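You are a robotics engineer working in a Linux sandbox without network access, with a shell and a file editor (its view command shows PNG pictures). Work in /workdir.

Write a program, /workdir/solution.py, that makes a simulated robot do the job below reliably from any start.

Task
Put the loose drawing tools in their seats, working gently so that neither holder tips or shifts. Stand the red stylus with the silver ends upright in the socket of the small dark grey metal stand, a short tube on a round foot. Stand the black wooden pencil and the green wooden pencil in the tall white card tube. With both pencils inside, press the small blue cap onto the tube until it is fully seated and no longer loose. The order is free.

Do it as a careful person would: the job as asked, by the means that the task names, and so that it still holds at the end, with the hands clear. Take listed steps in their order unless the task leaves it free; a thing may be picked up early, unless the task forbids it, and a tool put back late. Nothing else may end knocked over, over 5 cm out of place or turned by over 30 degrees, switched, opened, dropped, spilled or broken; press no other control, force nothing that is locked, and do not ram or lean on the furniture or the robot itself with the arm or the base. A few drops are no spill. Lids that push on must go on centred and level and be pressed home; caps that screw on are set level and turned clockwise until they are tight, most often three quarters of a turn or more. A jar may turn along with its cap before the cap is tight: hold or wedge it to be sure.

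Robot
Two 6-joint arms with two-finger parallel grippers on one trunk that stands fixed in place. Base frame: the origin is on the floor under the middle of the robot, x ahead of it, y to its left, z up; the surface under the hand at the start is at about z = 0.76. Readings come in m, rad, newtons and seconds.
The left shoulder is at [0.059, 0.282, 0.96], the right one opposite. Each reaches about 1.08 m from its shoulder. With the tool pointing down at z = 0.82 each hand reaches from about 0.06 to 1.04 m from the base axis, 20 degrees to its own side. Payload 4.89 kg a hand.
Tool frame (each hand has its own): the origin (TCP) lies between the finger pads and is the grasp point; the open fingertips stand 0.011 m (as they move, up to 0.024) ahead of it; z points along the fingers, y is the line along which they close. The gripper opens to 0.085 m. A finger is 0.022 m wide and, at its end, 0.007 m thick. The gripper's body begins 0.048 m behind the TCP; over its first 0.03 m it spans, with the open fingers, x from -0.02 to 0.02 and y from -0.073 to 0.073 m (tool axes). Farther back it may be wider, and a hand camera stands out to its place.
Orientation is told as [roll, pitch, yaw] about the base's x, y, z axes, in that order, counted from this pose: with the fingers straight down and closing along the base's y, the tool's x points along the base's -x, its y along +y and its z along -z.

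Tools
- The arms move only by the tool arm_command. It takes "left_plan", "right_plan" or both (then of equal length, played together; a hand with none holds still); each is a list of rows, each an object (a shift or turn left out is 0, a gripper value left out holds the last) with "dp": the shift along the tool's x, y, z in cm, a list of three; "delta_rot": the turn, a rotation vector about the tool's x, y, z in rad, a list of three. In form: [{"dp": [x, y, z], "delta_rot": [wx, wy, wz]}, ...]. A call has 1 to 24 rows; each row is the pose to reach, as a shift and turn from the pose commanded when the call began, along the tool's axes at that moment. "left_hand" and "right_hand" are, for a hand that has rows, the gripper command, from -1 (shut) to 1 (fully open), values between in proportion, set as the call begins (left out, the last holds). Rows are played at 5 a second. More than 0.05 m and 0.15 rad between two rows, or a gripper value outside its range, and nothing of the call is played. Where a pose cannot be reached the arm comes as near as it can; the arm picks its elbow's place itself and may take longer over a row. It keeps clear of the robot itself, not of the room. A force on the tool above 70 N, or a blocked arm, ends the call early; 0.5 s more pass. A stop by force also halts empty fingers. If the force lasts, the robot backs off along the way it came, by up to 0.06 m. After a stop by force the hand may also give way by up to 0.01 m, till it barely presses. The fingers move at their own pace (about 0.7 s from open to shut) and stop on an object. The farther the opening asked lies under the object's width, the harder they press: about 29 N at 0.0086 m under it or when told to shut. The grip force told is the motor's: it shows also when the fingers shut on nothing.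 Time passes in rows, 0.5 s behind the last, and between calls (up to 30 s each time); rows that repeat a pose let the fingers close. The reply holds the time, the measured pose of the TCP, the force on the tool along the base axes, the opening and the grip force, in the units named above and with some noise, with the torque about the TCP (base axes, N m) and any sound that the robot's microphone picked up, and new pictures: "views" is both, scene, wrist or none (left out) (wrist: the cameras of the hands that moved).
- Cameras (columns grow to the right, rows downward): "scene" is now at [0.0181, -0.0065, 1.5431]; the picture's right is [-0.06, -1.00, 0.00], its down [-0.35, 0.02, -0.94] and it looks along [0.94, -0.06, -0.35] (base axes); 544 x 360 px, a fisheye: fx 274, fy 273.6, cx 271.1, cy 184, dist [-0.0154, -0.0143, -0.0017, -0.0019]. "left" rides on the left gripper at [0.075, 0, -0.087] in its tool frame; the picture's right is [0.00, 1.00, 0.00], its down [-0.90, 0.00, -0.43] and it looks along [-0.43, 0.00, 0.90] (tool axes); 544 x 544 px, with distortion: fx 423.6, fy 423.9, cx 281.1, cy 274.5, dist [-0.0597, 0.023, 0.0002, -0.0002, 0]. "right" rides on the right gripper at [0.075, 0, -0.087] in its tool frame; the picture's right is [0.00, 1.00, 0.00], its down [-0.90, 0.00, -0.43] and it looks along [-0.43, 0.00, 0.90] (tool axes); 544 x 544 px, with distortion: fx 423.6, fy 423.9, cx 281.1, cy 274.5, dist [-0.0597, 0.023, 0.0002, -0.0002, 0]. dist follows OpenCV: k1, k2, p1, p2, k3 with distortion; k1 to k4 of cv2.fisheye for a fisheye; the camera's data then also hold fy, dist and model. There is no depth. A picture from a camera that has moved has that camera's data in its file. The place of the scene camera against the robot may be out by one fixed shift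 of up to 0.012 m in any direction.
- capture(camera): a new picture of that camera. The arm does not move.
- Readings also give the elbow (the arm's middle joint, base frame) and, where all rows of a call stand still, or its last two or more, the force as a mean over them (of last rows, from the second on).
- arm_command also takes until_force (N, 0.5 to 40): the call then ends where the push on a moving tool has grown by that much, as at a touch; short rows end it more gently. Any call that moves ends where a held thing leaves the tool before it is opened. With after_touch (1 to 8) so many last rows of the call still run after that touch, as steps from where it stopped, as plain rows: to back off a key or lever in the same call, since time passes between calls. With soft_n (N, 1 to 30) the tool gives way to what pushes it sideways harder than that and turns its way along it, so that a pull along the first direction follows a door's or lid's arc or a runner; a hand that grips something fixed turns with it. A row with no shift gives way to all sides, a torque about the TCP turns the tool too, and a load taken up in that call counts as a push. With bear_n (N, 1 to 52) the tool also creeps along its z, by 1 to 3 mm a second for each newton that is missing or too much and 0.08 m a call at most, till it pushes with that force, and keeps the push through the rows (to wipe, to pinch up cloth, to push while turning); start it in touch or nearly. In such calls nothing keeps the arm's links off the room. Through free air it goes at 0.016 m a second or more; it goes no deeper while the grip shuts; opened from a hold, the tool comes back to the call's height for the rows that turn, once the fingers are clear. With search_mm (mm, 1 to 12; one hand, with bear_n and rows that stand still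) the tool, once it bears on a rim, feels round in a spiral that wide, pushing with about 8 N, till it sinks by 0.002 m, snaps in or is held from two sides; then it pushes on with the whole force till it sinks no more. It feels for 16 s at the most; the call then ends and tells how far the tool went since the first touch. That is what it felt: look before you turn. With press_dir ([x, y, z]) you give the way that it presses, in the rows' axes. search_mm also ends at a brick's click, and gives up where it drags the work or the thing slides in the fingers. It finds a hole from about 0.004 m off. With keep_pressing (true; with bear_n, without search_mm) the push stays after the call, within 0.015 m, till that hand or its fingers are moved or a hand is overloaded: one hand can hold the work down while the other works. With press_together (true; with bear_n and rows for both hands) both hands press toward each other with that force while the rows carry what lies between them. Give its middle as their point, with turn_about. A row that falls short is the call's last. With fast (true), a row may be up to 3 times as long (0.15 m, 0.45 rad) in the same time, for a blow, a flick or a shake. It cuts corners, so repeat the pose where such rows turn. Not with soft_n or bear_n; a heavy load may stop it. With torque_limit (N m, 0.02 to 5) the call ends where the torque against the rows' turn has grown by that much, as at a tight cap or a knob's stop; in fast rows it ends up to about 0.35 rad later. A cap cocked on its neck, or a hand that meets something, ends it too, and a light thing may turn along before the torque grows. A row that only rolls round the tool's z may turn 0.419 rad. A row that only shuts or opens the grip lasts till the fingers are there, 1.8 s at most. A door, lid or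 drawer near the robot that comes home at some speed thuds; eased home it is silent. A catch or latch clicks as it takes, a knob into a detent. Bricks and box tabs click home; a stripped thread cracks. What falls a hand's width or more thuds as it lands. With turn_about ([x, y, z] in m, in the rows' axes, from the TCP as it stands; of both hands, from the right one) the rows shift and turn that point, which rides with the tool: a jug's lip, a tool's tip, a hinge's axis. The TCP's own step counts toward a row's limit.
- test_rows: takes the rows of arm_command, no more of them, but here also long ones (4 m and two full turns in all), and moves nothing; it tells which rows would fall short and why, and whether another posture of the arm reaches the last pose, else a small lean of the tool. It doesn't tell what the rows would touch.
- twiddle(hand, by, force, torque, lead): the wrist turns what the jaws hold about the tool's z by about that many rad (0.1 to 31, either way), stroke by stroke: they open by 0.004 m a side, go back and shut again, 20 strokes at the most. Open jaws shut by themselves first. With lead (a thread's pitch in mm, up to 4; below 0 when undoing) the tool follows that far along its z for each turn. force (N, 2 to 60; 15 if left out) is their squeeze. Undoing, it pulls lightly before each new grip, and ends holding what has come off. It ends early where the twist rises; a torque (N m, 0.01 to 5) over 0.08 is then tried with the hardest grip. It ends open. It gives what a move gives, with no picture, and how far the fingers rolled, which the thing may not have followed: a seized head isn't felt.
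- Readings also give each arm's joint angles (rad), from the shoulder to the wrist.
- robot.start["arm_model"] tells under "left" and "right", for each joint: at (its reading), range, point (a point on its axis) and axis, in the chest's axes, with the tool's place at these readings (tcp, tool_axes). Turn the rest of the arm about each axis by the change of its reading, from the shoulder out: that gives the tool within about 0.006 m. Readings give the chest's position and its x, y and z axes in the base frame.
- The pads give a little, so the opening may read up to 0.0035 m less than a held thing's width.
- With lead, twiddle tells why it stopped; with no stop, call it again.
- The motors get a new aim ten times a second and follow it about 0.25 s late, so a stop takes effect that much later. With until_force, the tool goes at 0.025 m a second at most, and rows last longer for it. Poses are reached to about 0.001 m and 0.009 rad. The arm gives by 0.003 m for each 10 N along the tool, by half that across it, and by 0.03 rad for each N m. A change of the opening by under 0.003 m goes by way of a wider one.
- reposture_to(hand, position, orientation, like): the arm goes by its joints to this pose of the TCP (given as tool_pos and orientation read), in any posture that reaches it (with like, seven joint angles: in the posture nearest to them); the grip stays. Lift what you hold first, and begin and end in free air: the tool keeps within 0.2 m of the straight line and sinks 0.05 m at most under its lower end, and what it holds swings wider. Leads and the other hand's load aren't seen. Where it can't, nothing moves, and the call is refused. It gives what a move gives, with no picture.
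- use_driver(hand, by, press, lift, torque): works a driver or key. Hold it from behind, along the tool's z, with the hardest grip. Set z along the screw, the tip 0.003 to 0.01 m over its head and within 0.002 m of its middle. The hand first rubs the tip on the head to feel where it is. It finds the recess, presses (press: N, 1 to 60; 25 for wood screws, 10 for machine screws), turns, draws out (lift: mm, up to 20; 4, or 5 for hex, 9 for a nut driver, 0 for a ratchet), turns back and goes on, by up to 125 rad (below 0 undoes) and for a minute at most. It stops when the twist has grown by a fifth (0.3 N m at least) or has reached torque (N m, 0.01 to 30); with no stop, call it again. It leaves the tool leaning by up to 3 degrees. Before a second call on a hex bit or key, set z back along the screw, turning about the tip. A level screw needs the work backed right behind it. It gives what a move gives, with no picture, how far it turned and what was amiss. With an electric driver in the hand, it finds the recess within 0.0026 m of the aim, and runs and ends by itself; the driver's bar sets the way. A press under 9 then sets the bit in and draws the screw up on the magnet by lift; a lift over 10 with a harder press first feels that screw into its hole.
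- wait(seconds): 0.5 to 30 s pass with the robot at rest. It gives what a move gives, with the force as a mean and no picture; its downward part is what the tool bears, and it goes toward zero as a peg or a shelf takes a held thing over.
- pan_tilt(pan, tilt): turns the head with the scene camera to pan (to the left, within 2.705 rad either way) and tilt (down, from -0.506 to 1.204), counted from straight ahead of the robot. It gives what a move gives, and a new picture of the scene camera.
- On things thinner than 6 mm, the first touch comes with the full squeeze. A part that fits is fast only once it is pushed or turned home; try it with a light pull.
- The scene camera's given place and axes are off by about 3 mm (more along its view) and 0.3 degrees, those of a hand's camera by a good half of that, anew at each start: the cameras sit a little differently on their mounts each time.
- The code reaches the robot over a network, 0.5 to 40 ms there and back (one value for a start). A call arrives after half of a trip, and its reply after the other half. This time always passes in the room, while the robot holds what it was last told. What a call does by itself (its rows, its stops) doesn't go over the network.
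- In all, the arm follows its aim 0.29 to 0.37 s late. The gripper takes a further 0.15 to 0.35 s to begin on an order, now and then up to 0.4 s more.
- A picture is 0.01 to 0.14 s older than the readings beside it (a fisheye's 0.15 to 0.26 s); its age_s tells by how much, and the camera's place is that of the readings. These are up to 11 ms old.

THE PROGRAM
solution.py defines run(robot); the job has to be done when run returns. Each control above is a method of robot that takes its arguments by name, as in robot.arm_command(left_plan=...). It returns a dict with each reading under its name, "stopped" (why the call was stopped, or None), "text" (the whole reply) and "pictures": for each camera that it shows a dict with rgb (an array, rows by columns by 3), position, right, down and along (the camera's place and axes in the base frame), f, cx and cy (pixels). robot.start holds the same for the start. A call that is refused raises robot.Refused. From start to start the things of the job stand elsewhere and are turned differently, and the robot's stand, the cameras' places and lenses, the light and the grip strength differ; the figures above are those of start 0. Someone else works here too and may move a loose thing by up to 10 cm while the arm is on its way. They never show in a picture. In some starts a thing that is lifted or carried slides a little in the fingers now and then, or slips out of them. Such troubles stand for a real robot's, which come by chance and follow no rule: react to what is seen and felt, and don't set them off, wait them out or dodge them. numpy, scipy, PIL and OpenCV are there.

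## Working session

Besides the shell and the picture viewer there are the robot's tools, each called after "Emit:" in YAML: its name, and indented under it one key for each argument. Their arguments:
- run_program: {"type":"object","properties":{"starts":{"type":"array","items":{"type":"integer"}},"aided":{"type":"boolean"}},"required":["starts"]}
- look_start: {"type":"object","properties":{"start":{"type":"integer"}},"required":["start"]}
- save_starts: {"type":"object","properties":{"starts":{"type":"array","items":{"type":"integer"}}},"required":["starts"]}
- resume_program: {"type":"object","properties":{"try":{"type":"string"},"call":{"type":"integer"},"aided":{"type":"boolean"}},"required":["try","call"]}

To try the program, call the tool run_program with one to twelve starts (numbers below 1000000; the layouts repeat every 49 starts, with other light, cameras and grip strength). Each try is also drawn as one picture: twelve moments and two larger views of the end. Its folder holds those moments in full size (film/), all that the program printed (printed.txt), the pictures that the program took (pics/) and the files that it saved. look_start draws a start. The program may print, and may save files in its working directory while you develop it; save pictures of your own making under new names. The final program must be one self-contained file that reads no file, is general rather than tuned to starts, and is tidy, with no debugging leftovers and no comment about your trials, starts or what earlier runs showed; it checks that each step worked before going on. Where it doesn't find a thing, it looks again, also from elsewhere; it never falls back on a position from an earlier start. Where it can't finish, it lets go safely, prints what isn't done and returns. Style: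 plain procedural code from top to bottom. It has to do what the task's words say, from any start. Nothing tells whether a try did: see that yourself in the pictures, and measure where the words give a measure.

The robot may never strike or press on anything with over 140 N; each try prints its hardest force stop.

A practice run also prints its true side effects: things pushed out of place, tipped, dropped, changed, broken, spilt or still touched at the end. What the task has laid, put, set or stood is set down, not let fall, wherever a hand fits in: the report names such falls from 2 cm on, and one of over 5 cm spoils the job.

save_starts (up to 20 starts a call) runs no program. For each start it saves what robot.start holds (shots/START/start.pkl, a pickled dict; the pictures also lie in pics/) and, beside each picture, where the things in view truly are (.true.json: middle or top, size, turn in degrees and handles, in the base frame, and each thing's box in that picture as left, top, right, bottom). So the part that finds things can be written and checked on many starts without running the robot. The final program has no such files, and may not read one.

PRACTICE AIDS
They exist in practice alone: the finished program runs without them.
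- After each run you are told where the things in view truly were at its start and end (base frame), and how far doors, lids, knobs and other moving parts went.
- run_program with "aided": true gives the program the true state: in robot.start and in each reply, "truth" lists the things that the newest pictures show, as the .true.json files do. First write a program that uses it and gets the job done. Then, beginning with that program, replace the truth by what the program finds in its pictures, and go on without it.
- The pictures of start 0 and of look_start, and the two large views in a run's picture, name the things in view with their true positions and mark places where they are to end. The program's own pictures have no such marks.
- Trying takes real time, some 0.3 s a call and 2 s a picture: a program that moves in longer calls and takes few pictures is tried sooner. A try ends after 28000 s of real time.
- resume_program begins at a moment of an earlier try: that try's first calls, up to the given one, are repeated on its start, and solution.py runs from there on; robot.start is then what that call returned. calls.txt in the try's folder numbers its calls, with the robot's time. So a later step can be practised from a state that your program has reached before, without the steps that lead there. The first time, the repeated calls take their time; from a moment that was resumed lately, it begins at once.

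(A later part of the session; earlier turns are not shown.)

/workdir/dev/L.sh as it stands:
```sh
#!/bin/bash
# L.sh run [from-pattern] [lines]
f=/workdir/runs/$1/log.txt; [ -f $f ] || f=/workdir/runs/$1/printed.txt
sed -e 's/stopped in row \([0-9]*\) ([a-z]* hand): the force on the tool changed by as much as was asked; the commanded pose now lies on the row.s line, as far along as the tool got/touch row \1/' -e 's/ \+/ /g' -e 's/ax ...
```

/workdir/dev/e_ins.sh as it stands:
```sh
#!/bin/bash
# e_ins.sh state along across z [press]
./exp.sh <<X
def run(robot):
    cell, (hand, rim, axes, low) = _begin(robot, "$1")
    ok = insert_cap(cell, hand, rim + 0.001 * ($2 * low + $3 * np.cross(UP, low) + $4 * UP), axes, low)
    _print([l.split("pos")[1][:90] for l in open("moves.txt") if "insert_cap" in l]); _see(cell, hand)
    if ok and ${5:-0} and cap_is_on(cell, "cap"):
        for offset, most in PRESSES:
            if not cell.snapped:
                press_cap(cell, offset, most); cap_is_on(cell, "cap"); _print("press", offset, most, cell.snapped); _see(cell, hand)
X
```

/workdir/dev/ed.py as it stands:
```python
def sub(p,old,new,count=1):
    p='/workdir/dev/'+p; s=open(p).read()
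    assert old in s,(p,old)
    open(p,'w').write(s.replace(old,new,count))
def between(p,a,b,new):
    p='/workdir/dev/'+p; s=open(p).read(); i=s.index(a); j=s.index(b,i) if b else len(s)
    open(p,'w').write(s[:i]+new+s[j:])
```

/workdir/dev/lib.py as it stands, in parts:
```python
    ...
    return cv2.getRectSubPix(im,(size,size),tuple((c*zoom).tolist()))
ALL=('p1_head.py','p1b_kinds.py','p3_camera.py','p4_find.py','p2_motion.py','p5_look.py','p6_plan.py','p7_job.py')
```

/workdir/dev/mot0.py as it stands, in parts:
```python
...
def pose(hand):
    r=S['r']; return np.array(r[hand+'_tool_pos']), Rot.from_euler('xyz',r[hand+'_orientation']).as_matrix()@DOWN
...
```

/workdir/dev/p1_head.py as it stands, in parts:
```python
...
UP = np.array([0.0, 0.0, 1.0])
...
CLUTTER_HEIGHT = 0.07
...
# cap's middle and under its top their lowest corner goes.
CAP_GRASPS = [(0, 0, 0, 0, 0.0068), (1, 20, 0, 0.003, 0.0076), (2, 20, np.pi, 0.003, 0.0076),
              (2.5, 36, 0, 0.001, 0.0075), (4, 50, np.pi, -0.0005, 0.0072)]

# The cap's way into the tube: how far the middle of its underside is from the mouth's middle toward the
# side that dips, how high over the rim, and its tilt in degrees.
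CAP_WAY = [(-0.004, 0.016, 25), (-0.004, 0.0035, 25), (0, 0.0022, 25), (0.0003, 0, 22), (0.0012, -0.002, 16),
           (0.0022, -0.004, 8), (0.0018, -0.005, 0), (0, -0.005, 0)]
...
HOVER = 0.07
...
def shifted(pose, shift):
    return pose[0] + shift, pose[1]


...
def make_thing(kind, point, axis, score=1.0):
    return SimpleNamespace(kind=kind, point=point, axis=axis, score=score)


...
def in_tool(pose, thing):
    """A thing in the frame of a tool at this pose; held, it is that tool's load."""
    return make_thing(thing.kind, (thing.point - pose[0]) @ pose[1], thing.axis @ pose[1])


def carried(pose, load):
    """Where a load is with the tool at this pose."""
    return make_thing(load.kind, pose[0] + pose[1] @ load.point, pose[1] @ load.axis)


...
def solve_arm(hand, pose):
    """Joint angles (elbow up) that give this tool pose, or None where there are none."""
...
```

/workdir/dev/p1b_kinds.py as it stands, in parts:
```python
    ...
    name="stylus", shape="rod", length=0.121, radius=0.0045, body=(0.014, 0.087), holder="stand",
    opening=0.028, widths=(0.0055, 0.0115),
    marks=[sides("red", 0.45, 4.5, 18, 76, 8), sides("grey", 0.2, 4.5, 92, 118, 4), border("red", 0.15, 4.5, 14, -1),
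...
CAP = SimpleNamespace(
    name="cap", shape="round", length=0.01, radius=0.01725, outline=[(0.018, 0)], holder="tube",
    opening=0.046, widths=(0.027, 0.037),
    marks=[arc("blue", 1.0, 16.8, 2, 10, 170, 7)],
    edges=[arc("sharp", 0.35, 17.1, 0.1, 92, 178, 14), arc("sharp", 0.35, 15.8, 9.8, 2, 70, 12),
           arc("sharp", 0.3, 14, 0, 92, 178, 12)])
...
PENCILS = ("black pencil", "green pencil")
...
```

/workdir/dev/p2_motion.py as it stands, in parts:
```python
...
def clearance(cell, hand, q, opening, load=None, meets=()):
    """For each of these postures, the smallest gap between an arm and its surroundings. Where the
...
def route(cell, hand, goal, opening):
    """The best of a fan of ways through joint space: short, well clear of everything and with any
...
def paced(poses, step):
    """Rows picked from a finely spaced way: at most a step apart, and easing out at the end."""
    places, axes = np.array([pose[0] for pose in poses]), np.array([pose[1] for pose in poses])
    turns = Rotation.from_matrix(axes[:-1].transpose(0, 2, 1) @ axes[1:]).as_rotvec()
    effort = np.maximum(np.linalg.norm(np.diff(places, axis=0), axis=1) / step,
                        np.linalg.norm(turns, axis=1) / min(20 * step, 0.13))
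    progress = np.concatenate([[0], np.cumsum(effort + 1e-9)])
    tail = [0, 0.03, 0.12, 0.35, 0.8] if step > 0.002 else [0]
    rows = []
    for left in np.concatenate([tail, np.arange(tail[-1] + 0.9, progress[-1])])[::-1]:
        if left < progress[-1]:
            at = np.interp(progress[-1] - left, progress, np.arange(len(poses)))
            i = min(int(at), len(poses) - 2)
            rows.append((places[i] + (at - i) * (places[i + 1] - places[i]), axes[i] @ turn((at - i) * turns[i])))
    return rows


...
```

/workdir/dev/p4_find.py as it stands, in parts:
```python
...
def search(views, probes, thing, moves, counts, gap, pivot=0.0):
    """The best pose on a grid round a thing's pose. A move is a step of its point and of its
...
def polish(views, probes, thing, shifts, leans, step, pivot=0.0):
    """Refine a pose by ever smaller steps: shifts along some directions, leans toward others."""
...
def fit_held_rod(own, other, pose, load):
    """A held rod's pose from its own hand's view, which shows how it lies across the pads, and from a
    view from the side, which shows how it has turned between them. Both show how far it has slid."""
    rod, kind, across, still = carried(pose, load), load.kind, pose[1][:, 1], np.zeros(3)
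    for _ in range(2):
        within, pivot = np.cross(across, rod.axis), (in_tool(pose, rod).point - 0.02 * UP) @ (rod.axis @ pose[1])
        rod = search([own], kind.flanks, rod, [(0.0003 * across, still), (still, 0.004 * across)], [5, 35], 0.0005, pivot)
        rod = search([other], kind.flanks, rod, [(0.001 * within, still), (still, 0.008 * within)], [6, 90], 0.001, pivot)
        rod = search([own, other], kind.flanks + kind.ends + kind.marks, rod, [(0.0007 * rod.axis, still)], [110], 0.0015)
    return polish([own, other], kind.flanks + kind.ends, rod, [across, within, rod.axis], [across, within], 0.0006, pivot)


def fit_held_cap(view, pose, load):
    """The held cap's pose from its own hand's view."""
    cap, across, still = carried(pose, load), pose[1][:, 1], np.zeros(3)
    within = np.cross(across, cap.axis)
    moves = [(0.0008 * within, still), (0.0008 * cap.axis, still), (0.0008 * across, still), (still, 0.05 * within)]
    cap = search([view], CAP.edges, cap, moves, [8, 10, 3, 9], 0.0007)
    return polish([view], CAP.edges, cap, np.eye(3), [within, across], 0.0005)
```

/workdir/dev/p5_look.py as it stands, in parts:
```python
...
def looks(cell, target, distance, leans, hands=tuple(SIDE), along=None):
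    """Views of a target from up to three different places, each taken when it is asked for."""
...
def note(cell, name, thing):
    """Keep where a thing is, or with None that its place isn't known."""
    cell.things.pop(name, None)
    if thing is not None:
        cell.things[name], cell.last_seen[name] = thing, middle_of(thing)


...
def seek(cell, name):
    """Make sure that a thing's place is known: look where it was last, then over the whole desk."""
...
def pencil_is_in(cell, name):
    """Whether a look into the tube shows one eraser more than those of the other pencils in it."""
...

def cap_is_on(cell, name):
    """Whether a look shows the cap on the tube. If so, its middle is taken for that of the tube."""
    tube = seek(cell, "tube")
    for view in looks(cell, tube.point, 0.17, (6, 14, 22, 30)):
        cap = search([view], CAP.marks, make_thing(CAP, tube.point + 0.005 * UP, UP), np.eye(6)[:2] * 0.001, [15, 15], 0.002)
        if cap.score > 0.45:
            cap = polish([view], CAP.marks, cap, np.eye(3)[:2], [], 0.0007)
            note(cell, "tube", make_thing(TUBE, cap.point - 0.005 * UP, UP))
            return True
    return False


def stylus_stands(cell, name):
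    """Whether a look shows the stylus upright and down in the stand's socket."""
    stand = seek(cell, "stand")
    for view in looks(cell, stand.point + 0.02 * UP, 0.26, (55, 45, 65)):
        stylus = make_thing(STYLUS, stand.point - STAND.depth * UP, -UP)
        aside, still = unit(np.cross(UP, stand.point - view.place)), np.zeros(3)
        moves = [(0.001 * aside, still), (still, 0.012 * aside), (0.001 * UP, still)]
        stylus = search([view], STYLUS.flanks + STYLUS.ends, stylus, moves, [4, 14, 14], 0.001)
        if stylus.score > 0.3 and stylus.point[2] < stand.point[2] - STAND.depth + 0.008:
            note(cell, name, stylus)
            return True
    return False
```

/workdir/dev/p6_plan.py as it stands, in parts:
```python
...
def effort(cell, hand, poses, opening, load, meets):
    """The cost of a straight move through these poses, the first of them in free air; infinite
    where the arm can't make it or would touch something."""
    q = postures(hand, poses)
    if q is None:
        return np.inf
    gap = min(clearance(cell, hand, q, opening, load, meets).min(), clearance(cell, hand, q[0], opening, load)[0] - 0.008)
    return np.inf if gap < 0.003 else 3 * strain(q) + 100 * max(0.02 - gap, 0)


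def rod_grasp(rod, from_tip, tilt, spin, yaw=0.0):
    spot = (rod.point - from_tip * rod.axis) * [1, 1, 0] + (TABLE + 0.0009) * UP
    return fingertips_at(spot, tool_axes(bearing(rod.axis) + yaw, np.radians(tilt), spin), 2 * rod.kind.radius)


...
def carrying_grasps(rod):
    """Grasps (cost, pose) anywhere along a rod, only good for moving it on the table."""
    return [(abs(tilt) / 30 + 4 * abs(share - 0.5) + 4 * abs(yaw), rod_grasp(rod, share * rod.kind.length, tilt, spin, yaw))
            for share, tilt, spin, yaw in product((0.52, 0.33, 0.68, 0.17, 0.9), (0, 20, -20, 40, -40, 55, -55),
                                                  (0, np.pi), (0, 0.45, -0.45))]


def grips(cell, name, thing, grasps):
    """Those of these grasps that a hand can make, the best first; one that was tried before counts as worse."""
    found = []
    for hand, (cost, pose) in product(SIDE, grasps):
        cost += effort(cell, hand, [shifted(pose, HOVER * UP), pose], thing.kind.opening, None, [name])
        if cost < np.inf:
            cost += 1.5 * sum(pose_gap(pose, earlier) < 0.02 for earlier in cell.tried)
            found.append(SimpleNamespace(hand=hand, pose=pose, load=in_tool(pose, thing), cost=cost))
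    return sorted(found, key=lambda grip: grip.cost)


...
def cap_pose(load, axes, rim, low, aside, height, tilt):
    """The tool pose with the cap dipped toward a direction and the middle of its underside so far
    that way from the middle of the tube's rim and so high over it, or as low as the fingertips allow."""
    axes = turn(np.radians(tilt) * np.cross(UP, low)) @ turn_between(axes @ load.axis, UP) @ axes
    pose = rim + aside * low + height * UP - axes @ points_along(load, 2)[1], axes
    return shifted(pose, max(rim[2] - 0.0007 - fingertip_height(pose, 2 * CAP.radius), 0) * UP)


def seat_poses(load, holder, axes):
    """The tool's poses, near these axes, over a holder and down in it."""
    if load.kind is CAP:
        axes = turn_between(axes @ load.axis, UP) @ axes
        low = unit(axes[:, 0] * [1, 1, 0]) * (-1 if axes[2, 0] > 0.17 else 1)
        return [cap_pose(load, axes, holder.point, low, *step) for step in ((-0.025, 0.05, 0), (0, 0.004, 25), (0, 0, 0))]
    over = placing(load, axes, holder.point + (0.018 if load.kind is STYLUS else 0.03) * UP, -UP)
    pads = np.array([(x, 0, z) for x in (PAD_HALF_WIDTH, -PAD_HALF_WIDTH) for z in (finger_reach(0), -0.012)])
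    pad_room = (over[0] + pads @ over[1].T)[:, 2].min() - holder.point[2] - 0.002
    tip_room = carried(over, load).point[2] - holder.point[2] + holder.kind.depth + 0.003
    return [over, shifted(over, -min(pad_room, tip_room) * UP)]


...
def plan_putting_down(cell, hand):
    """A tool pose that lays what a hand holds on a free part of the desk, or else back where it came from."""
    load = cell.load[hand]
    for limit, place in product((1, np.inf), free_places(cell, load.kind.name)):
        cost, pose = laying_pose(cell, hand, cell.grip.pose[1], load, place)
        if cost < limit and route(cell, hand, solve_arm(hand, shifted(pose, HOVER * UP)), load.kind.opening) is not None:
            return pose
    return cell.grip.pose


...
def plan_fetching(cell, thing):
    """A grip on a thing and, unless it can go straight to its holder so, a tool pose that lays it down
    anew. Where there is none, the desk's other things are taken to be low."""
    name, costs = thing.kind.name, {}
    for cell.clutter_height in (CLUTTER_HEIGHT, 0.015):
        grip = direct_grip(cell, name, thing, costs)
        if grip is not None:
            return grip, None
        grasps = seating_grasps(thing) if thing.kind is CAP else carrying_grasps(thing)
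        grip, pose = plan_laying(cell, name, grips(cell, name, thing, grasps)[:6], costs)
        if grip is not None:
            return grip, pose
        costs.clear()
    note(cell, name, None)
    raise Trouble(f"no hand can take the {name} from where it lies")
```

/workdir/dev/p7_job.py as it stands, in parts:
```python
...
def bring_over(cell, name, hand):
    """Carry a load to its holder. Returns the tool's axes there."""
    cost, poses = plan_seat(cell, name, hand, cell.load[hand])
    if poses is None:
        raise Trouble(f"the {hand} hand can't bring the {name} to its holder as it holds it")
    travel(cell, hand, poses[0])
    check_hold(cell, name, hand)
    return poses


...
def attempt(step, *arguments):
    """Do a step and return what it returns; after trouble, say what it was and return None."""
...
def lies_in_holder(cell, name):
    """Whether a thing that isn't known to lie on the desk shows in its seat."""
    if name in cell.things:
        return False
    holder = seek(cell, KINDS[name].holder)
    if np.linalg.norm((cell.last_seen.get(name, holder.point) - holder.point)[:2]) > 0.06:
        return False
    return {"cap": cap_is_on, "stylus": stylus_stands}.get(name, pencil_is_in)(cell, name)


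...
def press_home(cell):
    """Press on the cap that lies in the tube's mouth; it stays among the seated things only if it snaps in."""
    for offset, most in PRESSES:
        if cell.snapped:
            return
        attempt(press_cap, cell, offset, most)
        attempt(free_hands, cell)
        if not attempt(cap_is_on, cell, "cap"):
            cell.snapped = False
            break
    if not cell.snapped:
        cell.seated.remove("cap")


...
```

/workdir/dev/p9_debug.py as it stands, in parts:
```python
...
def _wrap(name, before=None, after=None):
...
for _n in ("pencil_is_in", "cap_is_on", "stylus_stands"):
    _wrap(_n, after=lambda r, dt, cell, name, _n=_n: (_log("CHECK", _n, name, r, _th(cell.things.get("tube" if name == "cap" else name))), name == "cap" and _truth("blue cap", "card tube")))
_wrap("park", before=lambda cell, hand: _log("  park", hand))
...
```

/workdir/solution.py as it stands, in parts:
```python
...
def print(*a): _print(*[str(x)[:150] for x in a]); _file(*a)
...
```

Emit:
resume_program:
  try: "033_start23"
  call: 89
  aided: true

```text
start 23: the program ran to its end; ended at 259 s after 9 calls; force stops 0; side effects: none; picture: runs/042_start23/film.png
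truly, at the start (base frame, m): stylus middle [0.724, 0.008, 0.765], turned -47.0 degrees; stylus stand top [0.643, 0.185, 0.768], turned 124.0 degrees; drawing pencil middle [0.789, 0.315, 0.764], turned 95.0 degrees; pencil tube top [0.768, -0.323, 0.764], turned 135.0 degrees; drawing pencil middle [0.941, 0.14, 0.764], turned 46.0 degrees; card tube middle [0.768, -0.323, 0.86], turned 135.0 degrees; blue cap middle [0.62, -0.25, 0.765], turned -90.0 degrees; stylus stand middle [0.643, 0.185, 0.785], turned 124.0 degrees
truly, at the end (base frame, m): stylus middle [0.724, 0.008, 0.765], turned -47.0 degrees; stylus stand top [0.643, 0.185, 0.768], turned 124.0 degrees; drawing pencil middle [0.768, -0.328, 0.85], turned 90.0 degrees; pencil tube top [0.768, -0.323, 0.764], turned 135.0 degrees; drawing pencil middle [0.76, -0.328, 0.85], turned 91.0 degrees; card tube middle [0.768, -0.323, 0.86], turned 135.0 degrees; blue cap middle [0.768, -0.323, 0.963], turned -90.0 degrees; computer mouse middle [0.875, -0.41, 0.779], turned 6.0 degrees; memory card middle [0.942, -0.515, 0.761], turned -20.0 degrees; fur hat middle [1.081, -0.362, 0.802]
truly, parts that move: left ctrl key slides from 0 (shut) to 1 (open) mm: -0 at the start, -0 to -0 on the way, -0 at the end; fn key slides from 0 (shut) to 1 (open) mm: -0 at the start, -0 to -0 on the way, -0 at the end; left shift key slides from 0 (shut) to 1 (open) mm: -0 at the start, -0 to -0 on the way, -0 at the end; left alt key slides from 0 (shut) to 1 (open) mm: -0 at the start, -0 to -0 on the way, -0 at the end; trackpad slides from 0 (shut) to 1 (open) mm: -0 at the start, -0 to -0 on the way, -0 at the end; letter z key slides from 0 (shut) to 1 (open) mm: -0 at the start, -0 to -0 on the way, -0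 at the end; space bar slides from 0 (shut) to 1 (open) mm: -0 at the start, -0 to -0 on the way, -0 at the end; letter x key slides from 0 (shut) to 1 (open) mm: -0 at the start, -0 to -0 on the way, -0 at the end
[' [ 0.769  -0.3234  0.9845] err [-0.1 -1.7  0.4] rot 0.004 F [-0.2, -0.1, 3.2] w 0.0344  in']
    [('card', [0.768, -0.323, 0.86], 0, [0.76, 0.96]), ('blue', [0.768, -0.323, 0.963], 4, [0.956, 0.969])]
```

```bash
cd /workdir/dev && cat > /tmp/e1.py <<'X'
from ed import *
between('p1_head.py','CAP_GRASPS = [','\n\n# The cap','''CAP_GRASPS = [(0, 0, 0, 0, 0.0058), (1, 20, 0, 0.003, 0.0068), (2, 20, np.pi, 0.003, 0.0068),
              (2.5, 36, 0, 0.001, 0.0066), (4, 50, np.pi, -0.0005, 0.0064)]''')
sub('p1b_kinds.py','opening=0.028, widths=(0.0055, 0.0115)','opening=0.028, widths=(0.0055, 0.0145)')
X
PYTHONPATH=. python3 /tmp/e1.py; ./L.sh 033_start28 . 200 | cut -c1-190 | grep -v "^ truth\|stop: touch\| touch " | head -70
```

```text
[0 t=0] SURVEY
[30 t=52] find tube pt [ 0.849 -0.2942 0.96 ] sc 0.59 mid [ 0.849 -0.2942 0.86 ] 6.8s
[30 t=52] find stand pt [0.8558 0.1774 0.81 ] sc 0.76 mid [0.8558 0.1774 0.785 ] 6.4s
[30 t=52] find black pencil pt [0.5654 0.2265 0.764 ] ax [ 0.254 -0.967 0. ] sc 0.81 mid [0.5436 0.3097 0.764 ] 2.1s
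[30 t=52] find green pencil pt [ 0.731 -0.0082 0.764 ] ax [-0.005 -1. 0. ] sc 0.81 mid [0.7314 0.0778 0.764 ] 2.1s
[30 t=52] find cap pt [ 0.6213 -0.2516 0.77 ] sc 0.72 mid [ 0.6213 -0.2516 0.765 ] 0.4s
[30 t=52] find stylus pt [0.58 0.0061 0.7645] ax [ 0.302 -0.953 0. ] sc 0.89 mid [0.5618 0.0638 0.7645] 1.8s
[30 t=52] surveyed 36s cpu, edge 0.528 {'left': array([ 0.0014, 0.0007, 0.001 , 0.0003, 0.0011, -0.0021, 0.0011, 0.0001, 0.0006]), 'right': array([ 0. , -0.0006, 0.0021, -0.0009, 0.0011, -0.
[30 t=52] PICK black pencil left [0.523 0.388 0.7849] z [ 0. 0. -1.] cost 2.09
[32 t=87] find black pencil pt [0.5631 0.2257 0.764 ] ax [ 0.242 -0.97 0. ] sc 0.58 mid [0.5423 0.3092 0.764 ] 0.5s
[37 t=99] picked w=0.0074 pt [ 0.1669 -0. 0.0203] ax [ 1. -0. 0.002] sc 1.00
[39 t=107] over [ 0.8349 -0.2801 1.1569] z [ 0.71 -0.71 -0. ] w 0.0074
[43 t=119] find tube pt [ 0.8489 -0.2941 0.96 ] sc 0.66 mid [ 0.8489 -0.2941 0.86 ] 0.3s
[43 t=119] mouth left pt [ 0.8489 -0.2941 0.96 ] sc 0.00
[43 t=119] held rod pt [ 0.8531 -0.3005 0.9899] ax [ 0.032 -0.039 -0.999] sc 0.91 mid [ 0.8504 -0.2971 1.0758] | load [ 0.1671 -0.0006 0.0279] [ 0.999 -0.002 0.051] was [ 0.1669 -0. 0.0203] 
[46 t=131] let go at [ 0.8353 -0.2802 0.9747] F [0.9, 0.8, -0.5] w 0.0074
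[53 t=152] mouth right pt [ 0.8483 -0.2948 0.96 ] sc 0.50
[53 t=152] erasers [[0.0035, -0.011, -0.0]] tube pt [ 0.8483 -0.2948 0.96 ] sc 0.50
[53 t=152] CHECK pencil_is_in black pencil True None
[53 t=152] PICK green pencil right [0.7319 0.1588 0.7849] z [ 0. 0. -1.] cost 1.83
[55 t=156] find green pencil pt [ 0.7316 -0.0066 0.764 ] ax [-0.001 -1. 0. ] sc 0.70 mid [0.7317 0.0794 0.764 ] 0.4s
[60 t=168] picked w=0.0078 pt [ 0.1669 -0. 0.0209] ax [ 1. -0. 0.005] sc 1.00
[61 t=168] stop: stopped in row 17 (right hand): the held thing left the tool; the commanded pose is now the measured one | heard: thud right [0.9286, -0.1538, 1.2352] F [0.3, -0.1, -1.0] w 
Trouble: the right arm was stopped on its way (stopped in row 17 (right hand): the held thing left the tool).
[61 t=172] SEEK green pencil [ 0.9174 -0.1663 1.1533]
[63 t=176] find green pencil pt [ 0.9232 -0.0813 0.764 ] ax [-0.588 -0.809 0. ] sc 0.72 mid [ 0.9738 -0.0117 0.764 ] 0.7s
Trouble: no hand can take the green pencil from where it lies.
[63 t=176] SEEK green pencil [ 0.9738 -0.0117 0.764 ]
[65 t=211] find green pencil pt [ 0.9232 -0.0791 0.764 ] ax [-0.597 -0.803 0. ] sc 0.66 mid [ 0.9746 -0.0101 0.764 ] 0.7s
[65 t=211] PICK green pencil right [ 0.9327 -0.0664 0.7837] z [ 0.49 0.66 -0.57] cost 4.62
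[69 t=227] find green pencil pt [ 0.9237 -0.0818 0.764 ] ax [-0.59 -0.808 0. ] sc 0.78 mid [ 0.9744 -0.0123 0.764 ] 0.3s
[75 t=240] picked w=0.0073 pt [-0.0245 0. -0.0022] ax [-0.575 -0. -0.818] sc 1.00
[75 t=240] LAY green pencil right [ 0.688 -0.0701 0.7837]
[78 t=251] let go at [ 0.6863 -0.0721 0.7838] F [0.8, 0.3, 0.2] w 0.0067
[81 t=256] SEEK green pencil [0.688 0. 0.765]
[83 t=259] find green pencil pt [ 0.6891 -0.0892 0.764 ] ax [ 0.013 -1. 0. ] sc 0.83 mid [ 0.6879 -0.0032 0.764 ] 0.8s
[83 t=259] PICK green pencil right [0.6869 0.0778 0.7849] z [ 0. 0. -1.] cost 1.56
[86 t=267] find green pencil pt [ 0.6876 -0.0886 0.764 ] ax [ 0.008 -1. 0. ] sc 0.61 mid [ 0.6869 -0.0026 0.764 ] 0.3s
[92 t=280] picked w=0.0077 pt [0.167 0. 0.0209] ax [1. 0. 0.005] sc 1.00
[94 t=288] over [ 0.8316 -0.3041 1.1571] z [ 0.87 0.5 -0.01] w 0.0077
[98 t=297] find tube pt [ 0.8475 -0.2932 0.96 ] sc 0.39 mid [ 0.8475 -0.2932 0.86 ] 0.1s
[98 t=297] mouth right pt [ 0.8475 -0.2932 0.96 ] sc 0.00
[98 t=297] held rod pt [ 0.8483 -0.2943 0.9927] ax [-0.01 -0.008 -1. ] sc 0.68 mid [ 0.8491 -0.2936 1.0787] | load [ 0.1664 -0.0002 0.0204] [ 1. -0. -0.002] was [0.167 0. 0.0209] [1. 0. 0.00
[101 t=308] let go at [ 0.8361 -0.2988 0.9751] F [-0.1, 0.0, 0.3] w 0.0077
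[107 t=322] mouth right pt [ 0.8501 -0.2946 0.96 ] sc 0.53
[107 t=322] erasers [[0.0035, -0.0105, -0.0], [0.009, -0.006, -0.0]] tube pt [ 0.8501 -0.2946 0.96 ] sc 0.53
[107 t=322] CHECK pencil_is_in green pencil True None
[107 t=322] PICK cap right [ 0.6213 -0.2516 0.7861] z [ 0. 0. -1.] cost 0.12
[110 t=332] find cap pt [ 0.6212 -0.25 0.77 ] sc 0.79 mid [ 0.6212 -0.25 0.765 ] 0.2s
[118 t=348] picked w=0.0344 pt [-0. 0. 0.0164] ax [-0. -0. -1.] sc 1.00
[123 t=360] stop: stopped in row 9 (right hand): the held thing left the tool; the commanded pose is now the measured one | heard: thud right [0.7255, -0.2646, 1.0519] F [-1.0, 1.1, 1.2] w 0
Trouble: the right arm was stopped on its way (stopped in row 9 (right hand): the held thing left the tool).
[123 t=362] SEEK cap [ 0.7253 -0.2647 1.0303]
[125 t=365] find cap pt [ 0.707 -0.3693 0.77 ] sc 0.85 mid [ 0.707 -0.3693 0.765 ] 0.2s
[125 t=365] PICK cap right [ 0.707 -0.3693 0.7861] z [ 0. 0. -1.] cost 0.12
[127 t=370] find cap pt [ 0.7066 -0.3685 0.77 ] sc 0.82 mid [ 0.7066 -0.3685 0.765 ] 0.2s
[134 t=384] picked w=0.0334 pt [-0.0003 -0. 0.0157] ax [ 0.002 -0. -1. ] sc 1.00
[135 t=389] over [ 0.8714 -0.2996 1.0357] z [-0. 0. -1.] w 0.0334
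[136 t=389] held cap pt [ 0.8721 -0.2994 1.0187] ax [-0.042 -0.005 0.999] sc 0.36 | load [-0. 0.0007 0.0162] [ 0.044 -0.021 -0.999] was [-0.0003 -0. 0.0157] [ 0.002 -0. -1. ] 2.0s
[136 t=389] mouth right pt [ 0.849 -0.2938 0.96 ] sc 0.46
[140 t=401] let go at [ 0.8494 -0.2946 0.9851] F [-0.4, 0.0, 4.5] w 0.0331
[145 t=411] CHECK cap_is_on cap True pt [ 0.8499 -0.2948 0.96 ] sc 1.00
[161 t=433] stop: None | heard: snap right [0.8504, -0.2987, 0.9841] F [-0.7, -0.8, 10.0] w 0.0
[163 t=438] pressed (0, 0) 17 True
[165 t=442] CHECK cap_is_on cap True pt [ 0.8496 -0.2944 0.96 ] sc 1.00
[165 t=442] PICK stylus right [0.5574 0.0778 0.7856] z [ 0.21 -0.67 -0.71] cost 1.80
[168 t=450] find stylus pt [0.5795 0.007 0.7645] ax [ 0.306 -0.952 0. ] sc 0.85 mid [0.561 0.0646 0.7645] 0.3s
[174 t=462] picked w=0.0091 pt [ 0.0388 -0. 0.0674] ax [0.707 0. 0.707] sc 1.00
[175 t=468] over [0.8505 0.1578 0.9031] z [ 0.18 0.68 -0.71] w 0.0091
[178 t=473] find stand pt [0.8544 0.1778 0.81 ] sc 0.80 mid [0.8544 0.1778 0.785 ] 0.2s
```

```bash
cd /workdir/dev && ./L.sh 033_start27 "\[145" 40 | cut -c1-220; grep "^1[45][0-9] \|^16[0-9] " ../runs/033_start27/moves.txt | cut -c1-130 | sed -n '8,30p'
```

```text
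151 left 1 pos [0.9481 0.007  0.9045] err [ 0.2  0.1 -0.3] rot 0.004 F [-0.5, -0.1, -0.2] w 0.0093  trim
152 left 16 pos [0.9475 0.007  0.8712] err [-0.4  0.1 -0.1] rot 0.010 F [0.6, -1.7, 1.2] w 0.0093 STOP glide
153 left 7 pos [0.9477 0.0067 0.9053] err [-0.2 -0.2  0.5] rot 0.003 F [-0.6, -0.6, 0.4] w 0.0093  glide
154 right 3 pos [ 0.8127 -0.0594  0.9892] err [-1.   1.  -0.2] rot 0.004 F [-0.9, 0.1, 0.7] w 0.0851  travel
157 left 3 pos [0.9483 0.0074 0.904 ] err [ 0.5 -0.1  0.8] rot 0.003 F [0.5, 0.2, 1.2] w 0.0093  glide
158 left 16 pos [0.9476 0.0079 0.8446] err [-0.2  0.4 -0.1] rot 0.003 F [0.4, -0.2, -0.3] w 0.0093 STOP glide
159 left 5 pos [0.9476 0.0079 0.8446] err [-0.2  0.4 -0.1] rot 0.003 F [-0.1, -1.1, -0.3] w 0.0258  set_fingers
160 left 1 pos [0.9476 0.0079 0.8446] err [-0.2  0.4 -0.1] rot 0.003 F [-0.1, 0.0, -0.4] w 0.0258  set_fingers
161 left 9 pos [0.9263 0.0457 0.8856] err [ 0.2  0.6 -0.5] rot 0.003 F [-0.4, -1.6, 0.6] w 0.0258  glide
163 left 29 pos [0.42 0.7  1.2 ] err [ 0.  0. -0.] rot 0.002 F [-0.5, 0.0, 0.3] w 0.0258  travel
164 right 8 pos [ 0.8606 -0.0409  0.9514] err [-1.4  1.5 -0. ] rot 0.005 F [1.0, 0.0, -0.8] w 0.0851  travel
167 right 28 pos [ 0.4216 -0.7011  1.1988] err [ 1.6 -1.1 -1.2] rot 0.008 F [0.4, -0.1, -0.4] w 0.0851  travelawk: warning: escape sequence `\[' treated as plain `['
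awk: cmd. line:1: (FILENAME=- FNR=1) fatal: invalid regexp: unbalanced [: /[145/
```

```bash
cd /workdir/dev && ./L.sh 033_start27 "145 t=" 40 | cut -c1-250; python3 sheet.py /tmp/a.png 1 800 ../runs/033_start27/dbg_06_rod.png ../runs/033_start27/dbg_07_rod.png 2>&1 | tail -1; cat sheet.py
```

```text
[145 t=379] over [0.9487 0.0068 0.903 ] z [ 0.35 -0.61 -0.71] w 0.0093
[149 t=386] find stand pt [ 0.9594 -0.0104 0.81 ] sc 0.82 mid [ 0.9594 -0.0104 0.785 ] 0.2s
 truth stylus stand [0.959, -0.011, 0.785] yaw -106.0 tilt 0 [0.76, 0.81]
[149 t=386] mouth left pt [ 0.9582 -0.0084 0.81 ] sc 0.42
[149 t=386] mouth right pt [ 0.9592 -0.0105 0.81 ] sc 0.59
[149 t=386] held rod pt [ 0.9594 -0.0092 0.8263] ax [ 0.005 -0.011 -1. ] sc 0.51 mid [ 0.9592 -0.0085 0.8868] | load [0.0407 0.0008 0.067 ] [0.7 0. 0.714] was [0.0388 0. 0.0673] [0.708 0. 0.706] 0.4s
 truth stylus [0.962, -0.01, 0.886] yaw 89.0 tilt 90 [0.825, 0.947]
[152 t=389] stop: touch row 10 | heard: None left [0.9479, 0.0069, 0.8714] F [0.6, -1.7, 1.2] w 0.0093
The stylus met something on its way in.
[156 t=396] find stand pt [ 0.959 -0.0095 0.81 ] sc 0.81 mid [ 0.959 -0.0095 0.785 ] 0.2s
 truth stylus stand [0.958, -0.01, 0.785] yaw -105.0 tilt 0 [0.76, 0.81]
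[156 t=396] mouth left pt [ 0.9575 -0.0077 0.81 ] sc 0.43
[156 t=396] mouth right pt [ 0.9585 -0.0097 0.81 ] sc 0.58
[156 t=396] held rod pt [ 0.9557 -0.0063 0.8295] ax [-0.021 0.029 -0.999] sc 0.53 mid [ 0.957 -0.0081 0.89 ] | load [0.042 0.0006 0.0649] [ 0.724 -0.002 0.69 ] was [0.0407 0.0008 0.067 ] [0.7 0. 0.714] 0.4s
 truth stylus [0.96, -0.009, 0.889] yaw -54.0 tilt 88 [0.828, 0.95]
[158 t=398] stop: touch row 16 | heard: None left [0.948, 0.0078, 0.8448] F [0.4, -0.2, -0.3] w 0.0093
[158 t=402] let go at [0.9476 0.0079 0.8446] F [0.4, -0.2, -0.3] w 0.0093
[165 t=418] CHECK stylus_stands stylus True pt [ 0.9578 -0.0086 0.772 ] ax [-0.016 0.045 -0.999] sc 0.63
All four things are seated.
[167 t=426] end
import sys,glob,cv2,numpy as np
# sheet.py out.png cols size files...   (splits wide debug pictures into squares)
out,cols,size=sys.argv[1],int(sys.argv[2]),int(sys.argv[3]); tiles=[]
for f in sys.argv[4:]:
    im=cv2.imread(f); h=im.shape[0]
    for x in range(0,im.shape[1]-h+1,h):
        t=cv2.resize(im[:,x:x+h],(size,size),interpolation=cv2.INTER_AREA)
        cv2.putText(t,f.split('/')[1].replace('start','s')+' '+f.split('/')[-1][:-4].replace('dbg_',''),(3,size-6),0,0.42,(0,255,255),1); tiles.append(t)
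while len(tiles)%cols: tiles.append(np.zeros((size,size,3),np.uint8))
cv2.imwrite(out,np.vstack([np.hstack(tiles[i:i+cols]) for i in range(0,len(tiles),cols)]))
```

```bash
cd /workdir/dev && ./build.sh; awk 'length>120{print FILENAME":"FNR": "length}' p1_head.py p1b_kinds.py p2_motion.py p3_camera.py p4_find.py p5_look.py p6_plan.py p7_job.py; python3 - <<'X'
import ast,re
src=open('/workdir/solution.py').read(); t=ast.parse(src)
names=[]
for n in t.body:
    if isinstance(n,(ast.FunctionDef,ast.ClassDef)): names.append(n.name)
    elif isinstance(n,ast.Assign):
        for x in n.targets: names+= [e.id for e in ast.walk(x) if isinstance(e,ast.Name)]
loads=[n.id for n in ast.walk(t) if isinstance(n,ast.Name) and isinstance(n.ctx,ast.Load)]
print('unused',[n for n in names if n not in loads])
for f in [n for n in t.body if isinstance(n,ast.FunctionDef)]:
    st={n.id for n in ast.walk(f) if isinstance(n,ast.Name) and isinstance(n.ctx,ast.Store)}|{a.arg for a in f.args.args}
    ld={n.id for n in ast.walk(f) if isinstance(n,ast.Name) and isinstance(n.ctx,ast.Load)}
    if st-ld-{'_'}: print(f.name,'unused locals',st-ld-{'_'})
    if st&set(names): print(f.name,'shadows',st&set(names))
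print(len(src.split('\n')))
X
```

```text
1514 ../solution.py
p4_find.py:149: 122
p4_find.py:150: 122
p4_find.py:151: 122
p4_find.py:152: 122
p5_look.py:151: 125
p6_plan.py:11: 122
p6_plan.py:33: 124
p6_plan.py:67: 122
p6_plan.py:152: 121
unused ['run']
sides shadows {'paint'}
border shadows {'paint'}
arc shadows {'paint'}
paced shadows {'effort'}
cap_is_on unused locals {'name'}
bring_over unused locals {'cost'}
1515
```

```bash
cd /workdir/dev && cat > /tmp/e1.py <<'X'
from ed import *
between('p4_find.py','    rod, kind, across, still = carried(pose, load), load.kind','def fit_held_cap','''    rod, across, still = carried(pose, load), pose[1][:, 1], np.zeros(3)
    flanks, edges = load.kind.flanks, load.kind.flanks + load.kind.ends
    for _ in range(2):
        within, pivot = np.cross(across, rod.axis), (in_tool(pose, rod).point - 0.02 * UP) @ (rod.axis @ pose[1])
        rod = search([own], flanks, rod, [(0.0003 * across, still), (still, 0.004 * across)], [5, 35], 0.0005, pivot)
        rod = search([other], flanks, rod, [(0.001 * within, still), (still, 0.008 * within)], [6, 90], 0.001, pivot)
        rod = search([own, other], edges + load.kind.marks, rod, [(0.0007 * rod.axis, still)], [110], 0.0015)
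    return polish([own, other], edges, rod, [across, within, rod.axis], [across, within], 0.0006, pivot)


''')
between('p5_look.py','def cap_is_on','        if cap.score > 0.45','''def cap_is_on(cell):
    """Whether a look shows the cap on the tube. If so, its middle is taken for that of the tube."""
    tube = seek(cell, "tube")
    expected = make_thing(CAP, tube.point + 0.005 * UP, UP)
    for view in looks(cell, tube.point, 0.17, (6, 14, 22, 30)):
        cap = search([view], CAP.marks, expected, np.eye(6)[:2] * 0.001, [15, 15], 0.002)
''')
sub('p5_look.py','def stylus_stands(cell, name):','def stylus_stands(cell):')
sub('p5_look.py','            note(cell, name, stylus)\n','            note(cell, "stylus", stylus)\n')
sub('p7_job.py','''    return {"cap": cap_is_on, "stylus": stylus_stands}.get(name, pencil_is_in)(cell, name)''','''    if name in PENCILS:
        return pencil_is_in(cell, name)
    return cap_is_on(cell) if name == "cap" else stylus_stands(cell)''')
sub('p7_job.py','attempt(cap_is_on, cell, "cap")','attempt(cap_is_on, cell)')
sub('p6_plan.py','''    gap = min(clearance(cell, hand, q, opening, load, meets).min(), clearance(cell, hand, q[0], opening, load)[0] - 0.008)
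''','''    gap = min(clearance(cell, hand, q, opening, load, meets).min(),
              clearance(cell, hand, q[0], opening, load)[0] - 0.008)
''')
between('p6_plan.py','    return [(abs(tilt) / 30','\n\ndef grips','''    ways = product((0.52, 0.33, 0.68, 0.17, 0.9), (0, 20, -20, 40, -40, 55, -55), (0, np.pi), (0, 0.45, -0.45))
    return [(abs(tilt) / 30 + 4 * abs(share - 0.5) + 4 * abs(yaw),
             rod_grasp(rod, share * rod.kind.length, tilt, spin, yaw)) for share, tilt, spin, yaw in ways]
''')
sub('p6_plan.py','''        return [cap_pose(load, axes, holder.point, low, *step) for step in ((-0.025, 0.05, 0), (0, 0.004, 25), (0, 0, 0))]
''','''        steps = (-0.025, 0.05, 0), (0, 0.004, 25), (0, 0, 0)
        return [cap_pose(load, axes, holder.point, low, *step) for step in steps]
''')
sub('p6_plan.py','''        if cost < limit and route(cell, hand, solve_arm(hand, shifted(pose, HOVER * UP)), load.kind.opening) is not None:
''','''        above = solve_arm(hand, shifted(pose, HOVER * UP))
        if cost < limit and route(cell, hand, above, load.kind.opening) is not None:
''')
sub('p6_plan.py','''    for cell.clutter_height in (CLUTTER_HEIGHT, 0.015):
''','''    for height in (CLUTTER_HEIGHT, 0.015):
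        cell.clutter_height, costs = height, {}
''')
sub('p6_plan.py','''    name, costs = thing.kind.name, {}
''','''    name = thing.kind.name
''')
sub('p6_plan.py','''        costs.clear()
''','')
sub('p7_job.py','''    """Carry a load to its holder. Returns the tool's axes there."""
    cost, poses = plan_seat''','''    """Carry a load to its holder. Returns the tool's poses for seating it."""
    _, poses = plan_seat''')
sub('p2_motion.py','''    effort = np.maximum(np.linalg.norm(np.diff(places, axis=0), axis=1) / step,
                        np.linalg.norm(turns, axis=1) / min(20 * step, 0.13))
    progress = np.concatenate([[0], np.cumsum(effort + 1e-9)])''','''    spans = np.maximum(np.linalg.norm(np.diff(places, axis=0), axis=1) / step,
                       np.linalg.norm(turns, axis=1) / min(20 * step, 0.13))
    progress = np.concatenate([[0], np.cumsum(spans + 1e-9)])''')
s=open('p4_find.py').read()
import re
for f in ('p4_find.py','p5_look.py'):
    s=open(f).read(); s=re.sub(r'\bpaint\(','tint(',s); open(f,'w').write(s)
sub('p4_find.py','''def tint(colours, name):
''','''def tint(colours, name):
    """How much of a paint there is in these colours."""
''')
sub('p9_debug.py','''    _wrap(_n, after=lambda r, dt, cell, name, _n=_n: (''','''    _wrap(_n, after=lambda r, dt, cell, name={"cap_is_on": "cap", "stylus_stands": "stylus"}.get(_n), _n=_n: (''')
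X
PYTHONPATH=. python3 /tmp/e1.py; sed -i 's/cap_is_on(cell, "cap")/cap_is_on(cell)/g' e_ins.sh; grep -n "tint(" p*.py | wc -l; grep -n "paint(" *.py /tmp/t[25].py | head; ./build.sh debug; python3 -c "import sys; sys.path.insert(0,'/workdir'); import solution"; awk 'length>120{print FILENAME":"FNR": "length}' p[1-7]*.py; tail -22 p6_plan.py
```

```text
5
t_bare.py:14:    print(np.nanmedian(c[:15].reshape(-1,3),0), np.nanpercentile(paint(c[130:400,200:1100],'grey'),[50,90,97]), np.nanpercentile(c[130:400,200:1100,0],[1,3,10]))
t_bare.py:15:    bare=(paint(c,'grey')<0.45)&(c[...,0]>-0.45)
1652 ../solution.py
                found.append((cost + grip.cost + onward.cost + 0.02 * len(found), grip, pose))
                break
        if len(found) == 12:
            break
    return min(found, key=lambda option: option[0])[1:] if found else (None, None)


def plan_fetching(cell, thing):
    """A grip on a thing and, unless it can go straight to its holder so, a tool pose that lays it down
    anew. Where there is none, the desk's other things are taken to be low."""
    name = thing.kind.name
    for height in (CLUTTER_HEIGHT, 0.015):
        cell.clutter_height, costs = height, {}
        grip = direct_grip(cell, name, thing, costs)
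        if grip is not None:
            return grip, None
        grasps = seating_grasps(thing) if thing.kind is CAP else carrying_grasps(thing)
        grip, pose = plan_laying(cell, name, grips(cell, name, thing, grasps)[:6], costs)
        if grip is not None:
            return grip, pose
    note(cell, name, None)
    raise Trouble(f"no hand can take the {name} from where it lies")
```

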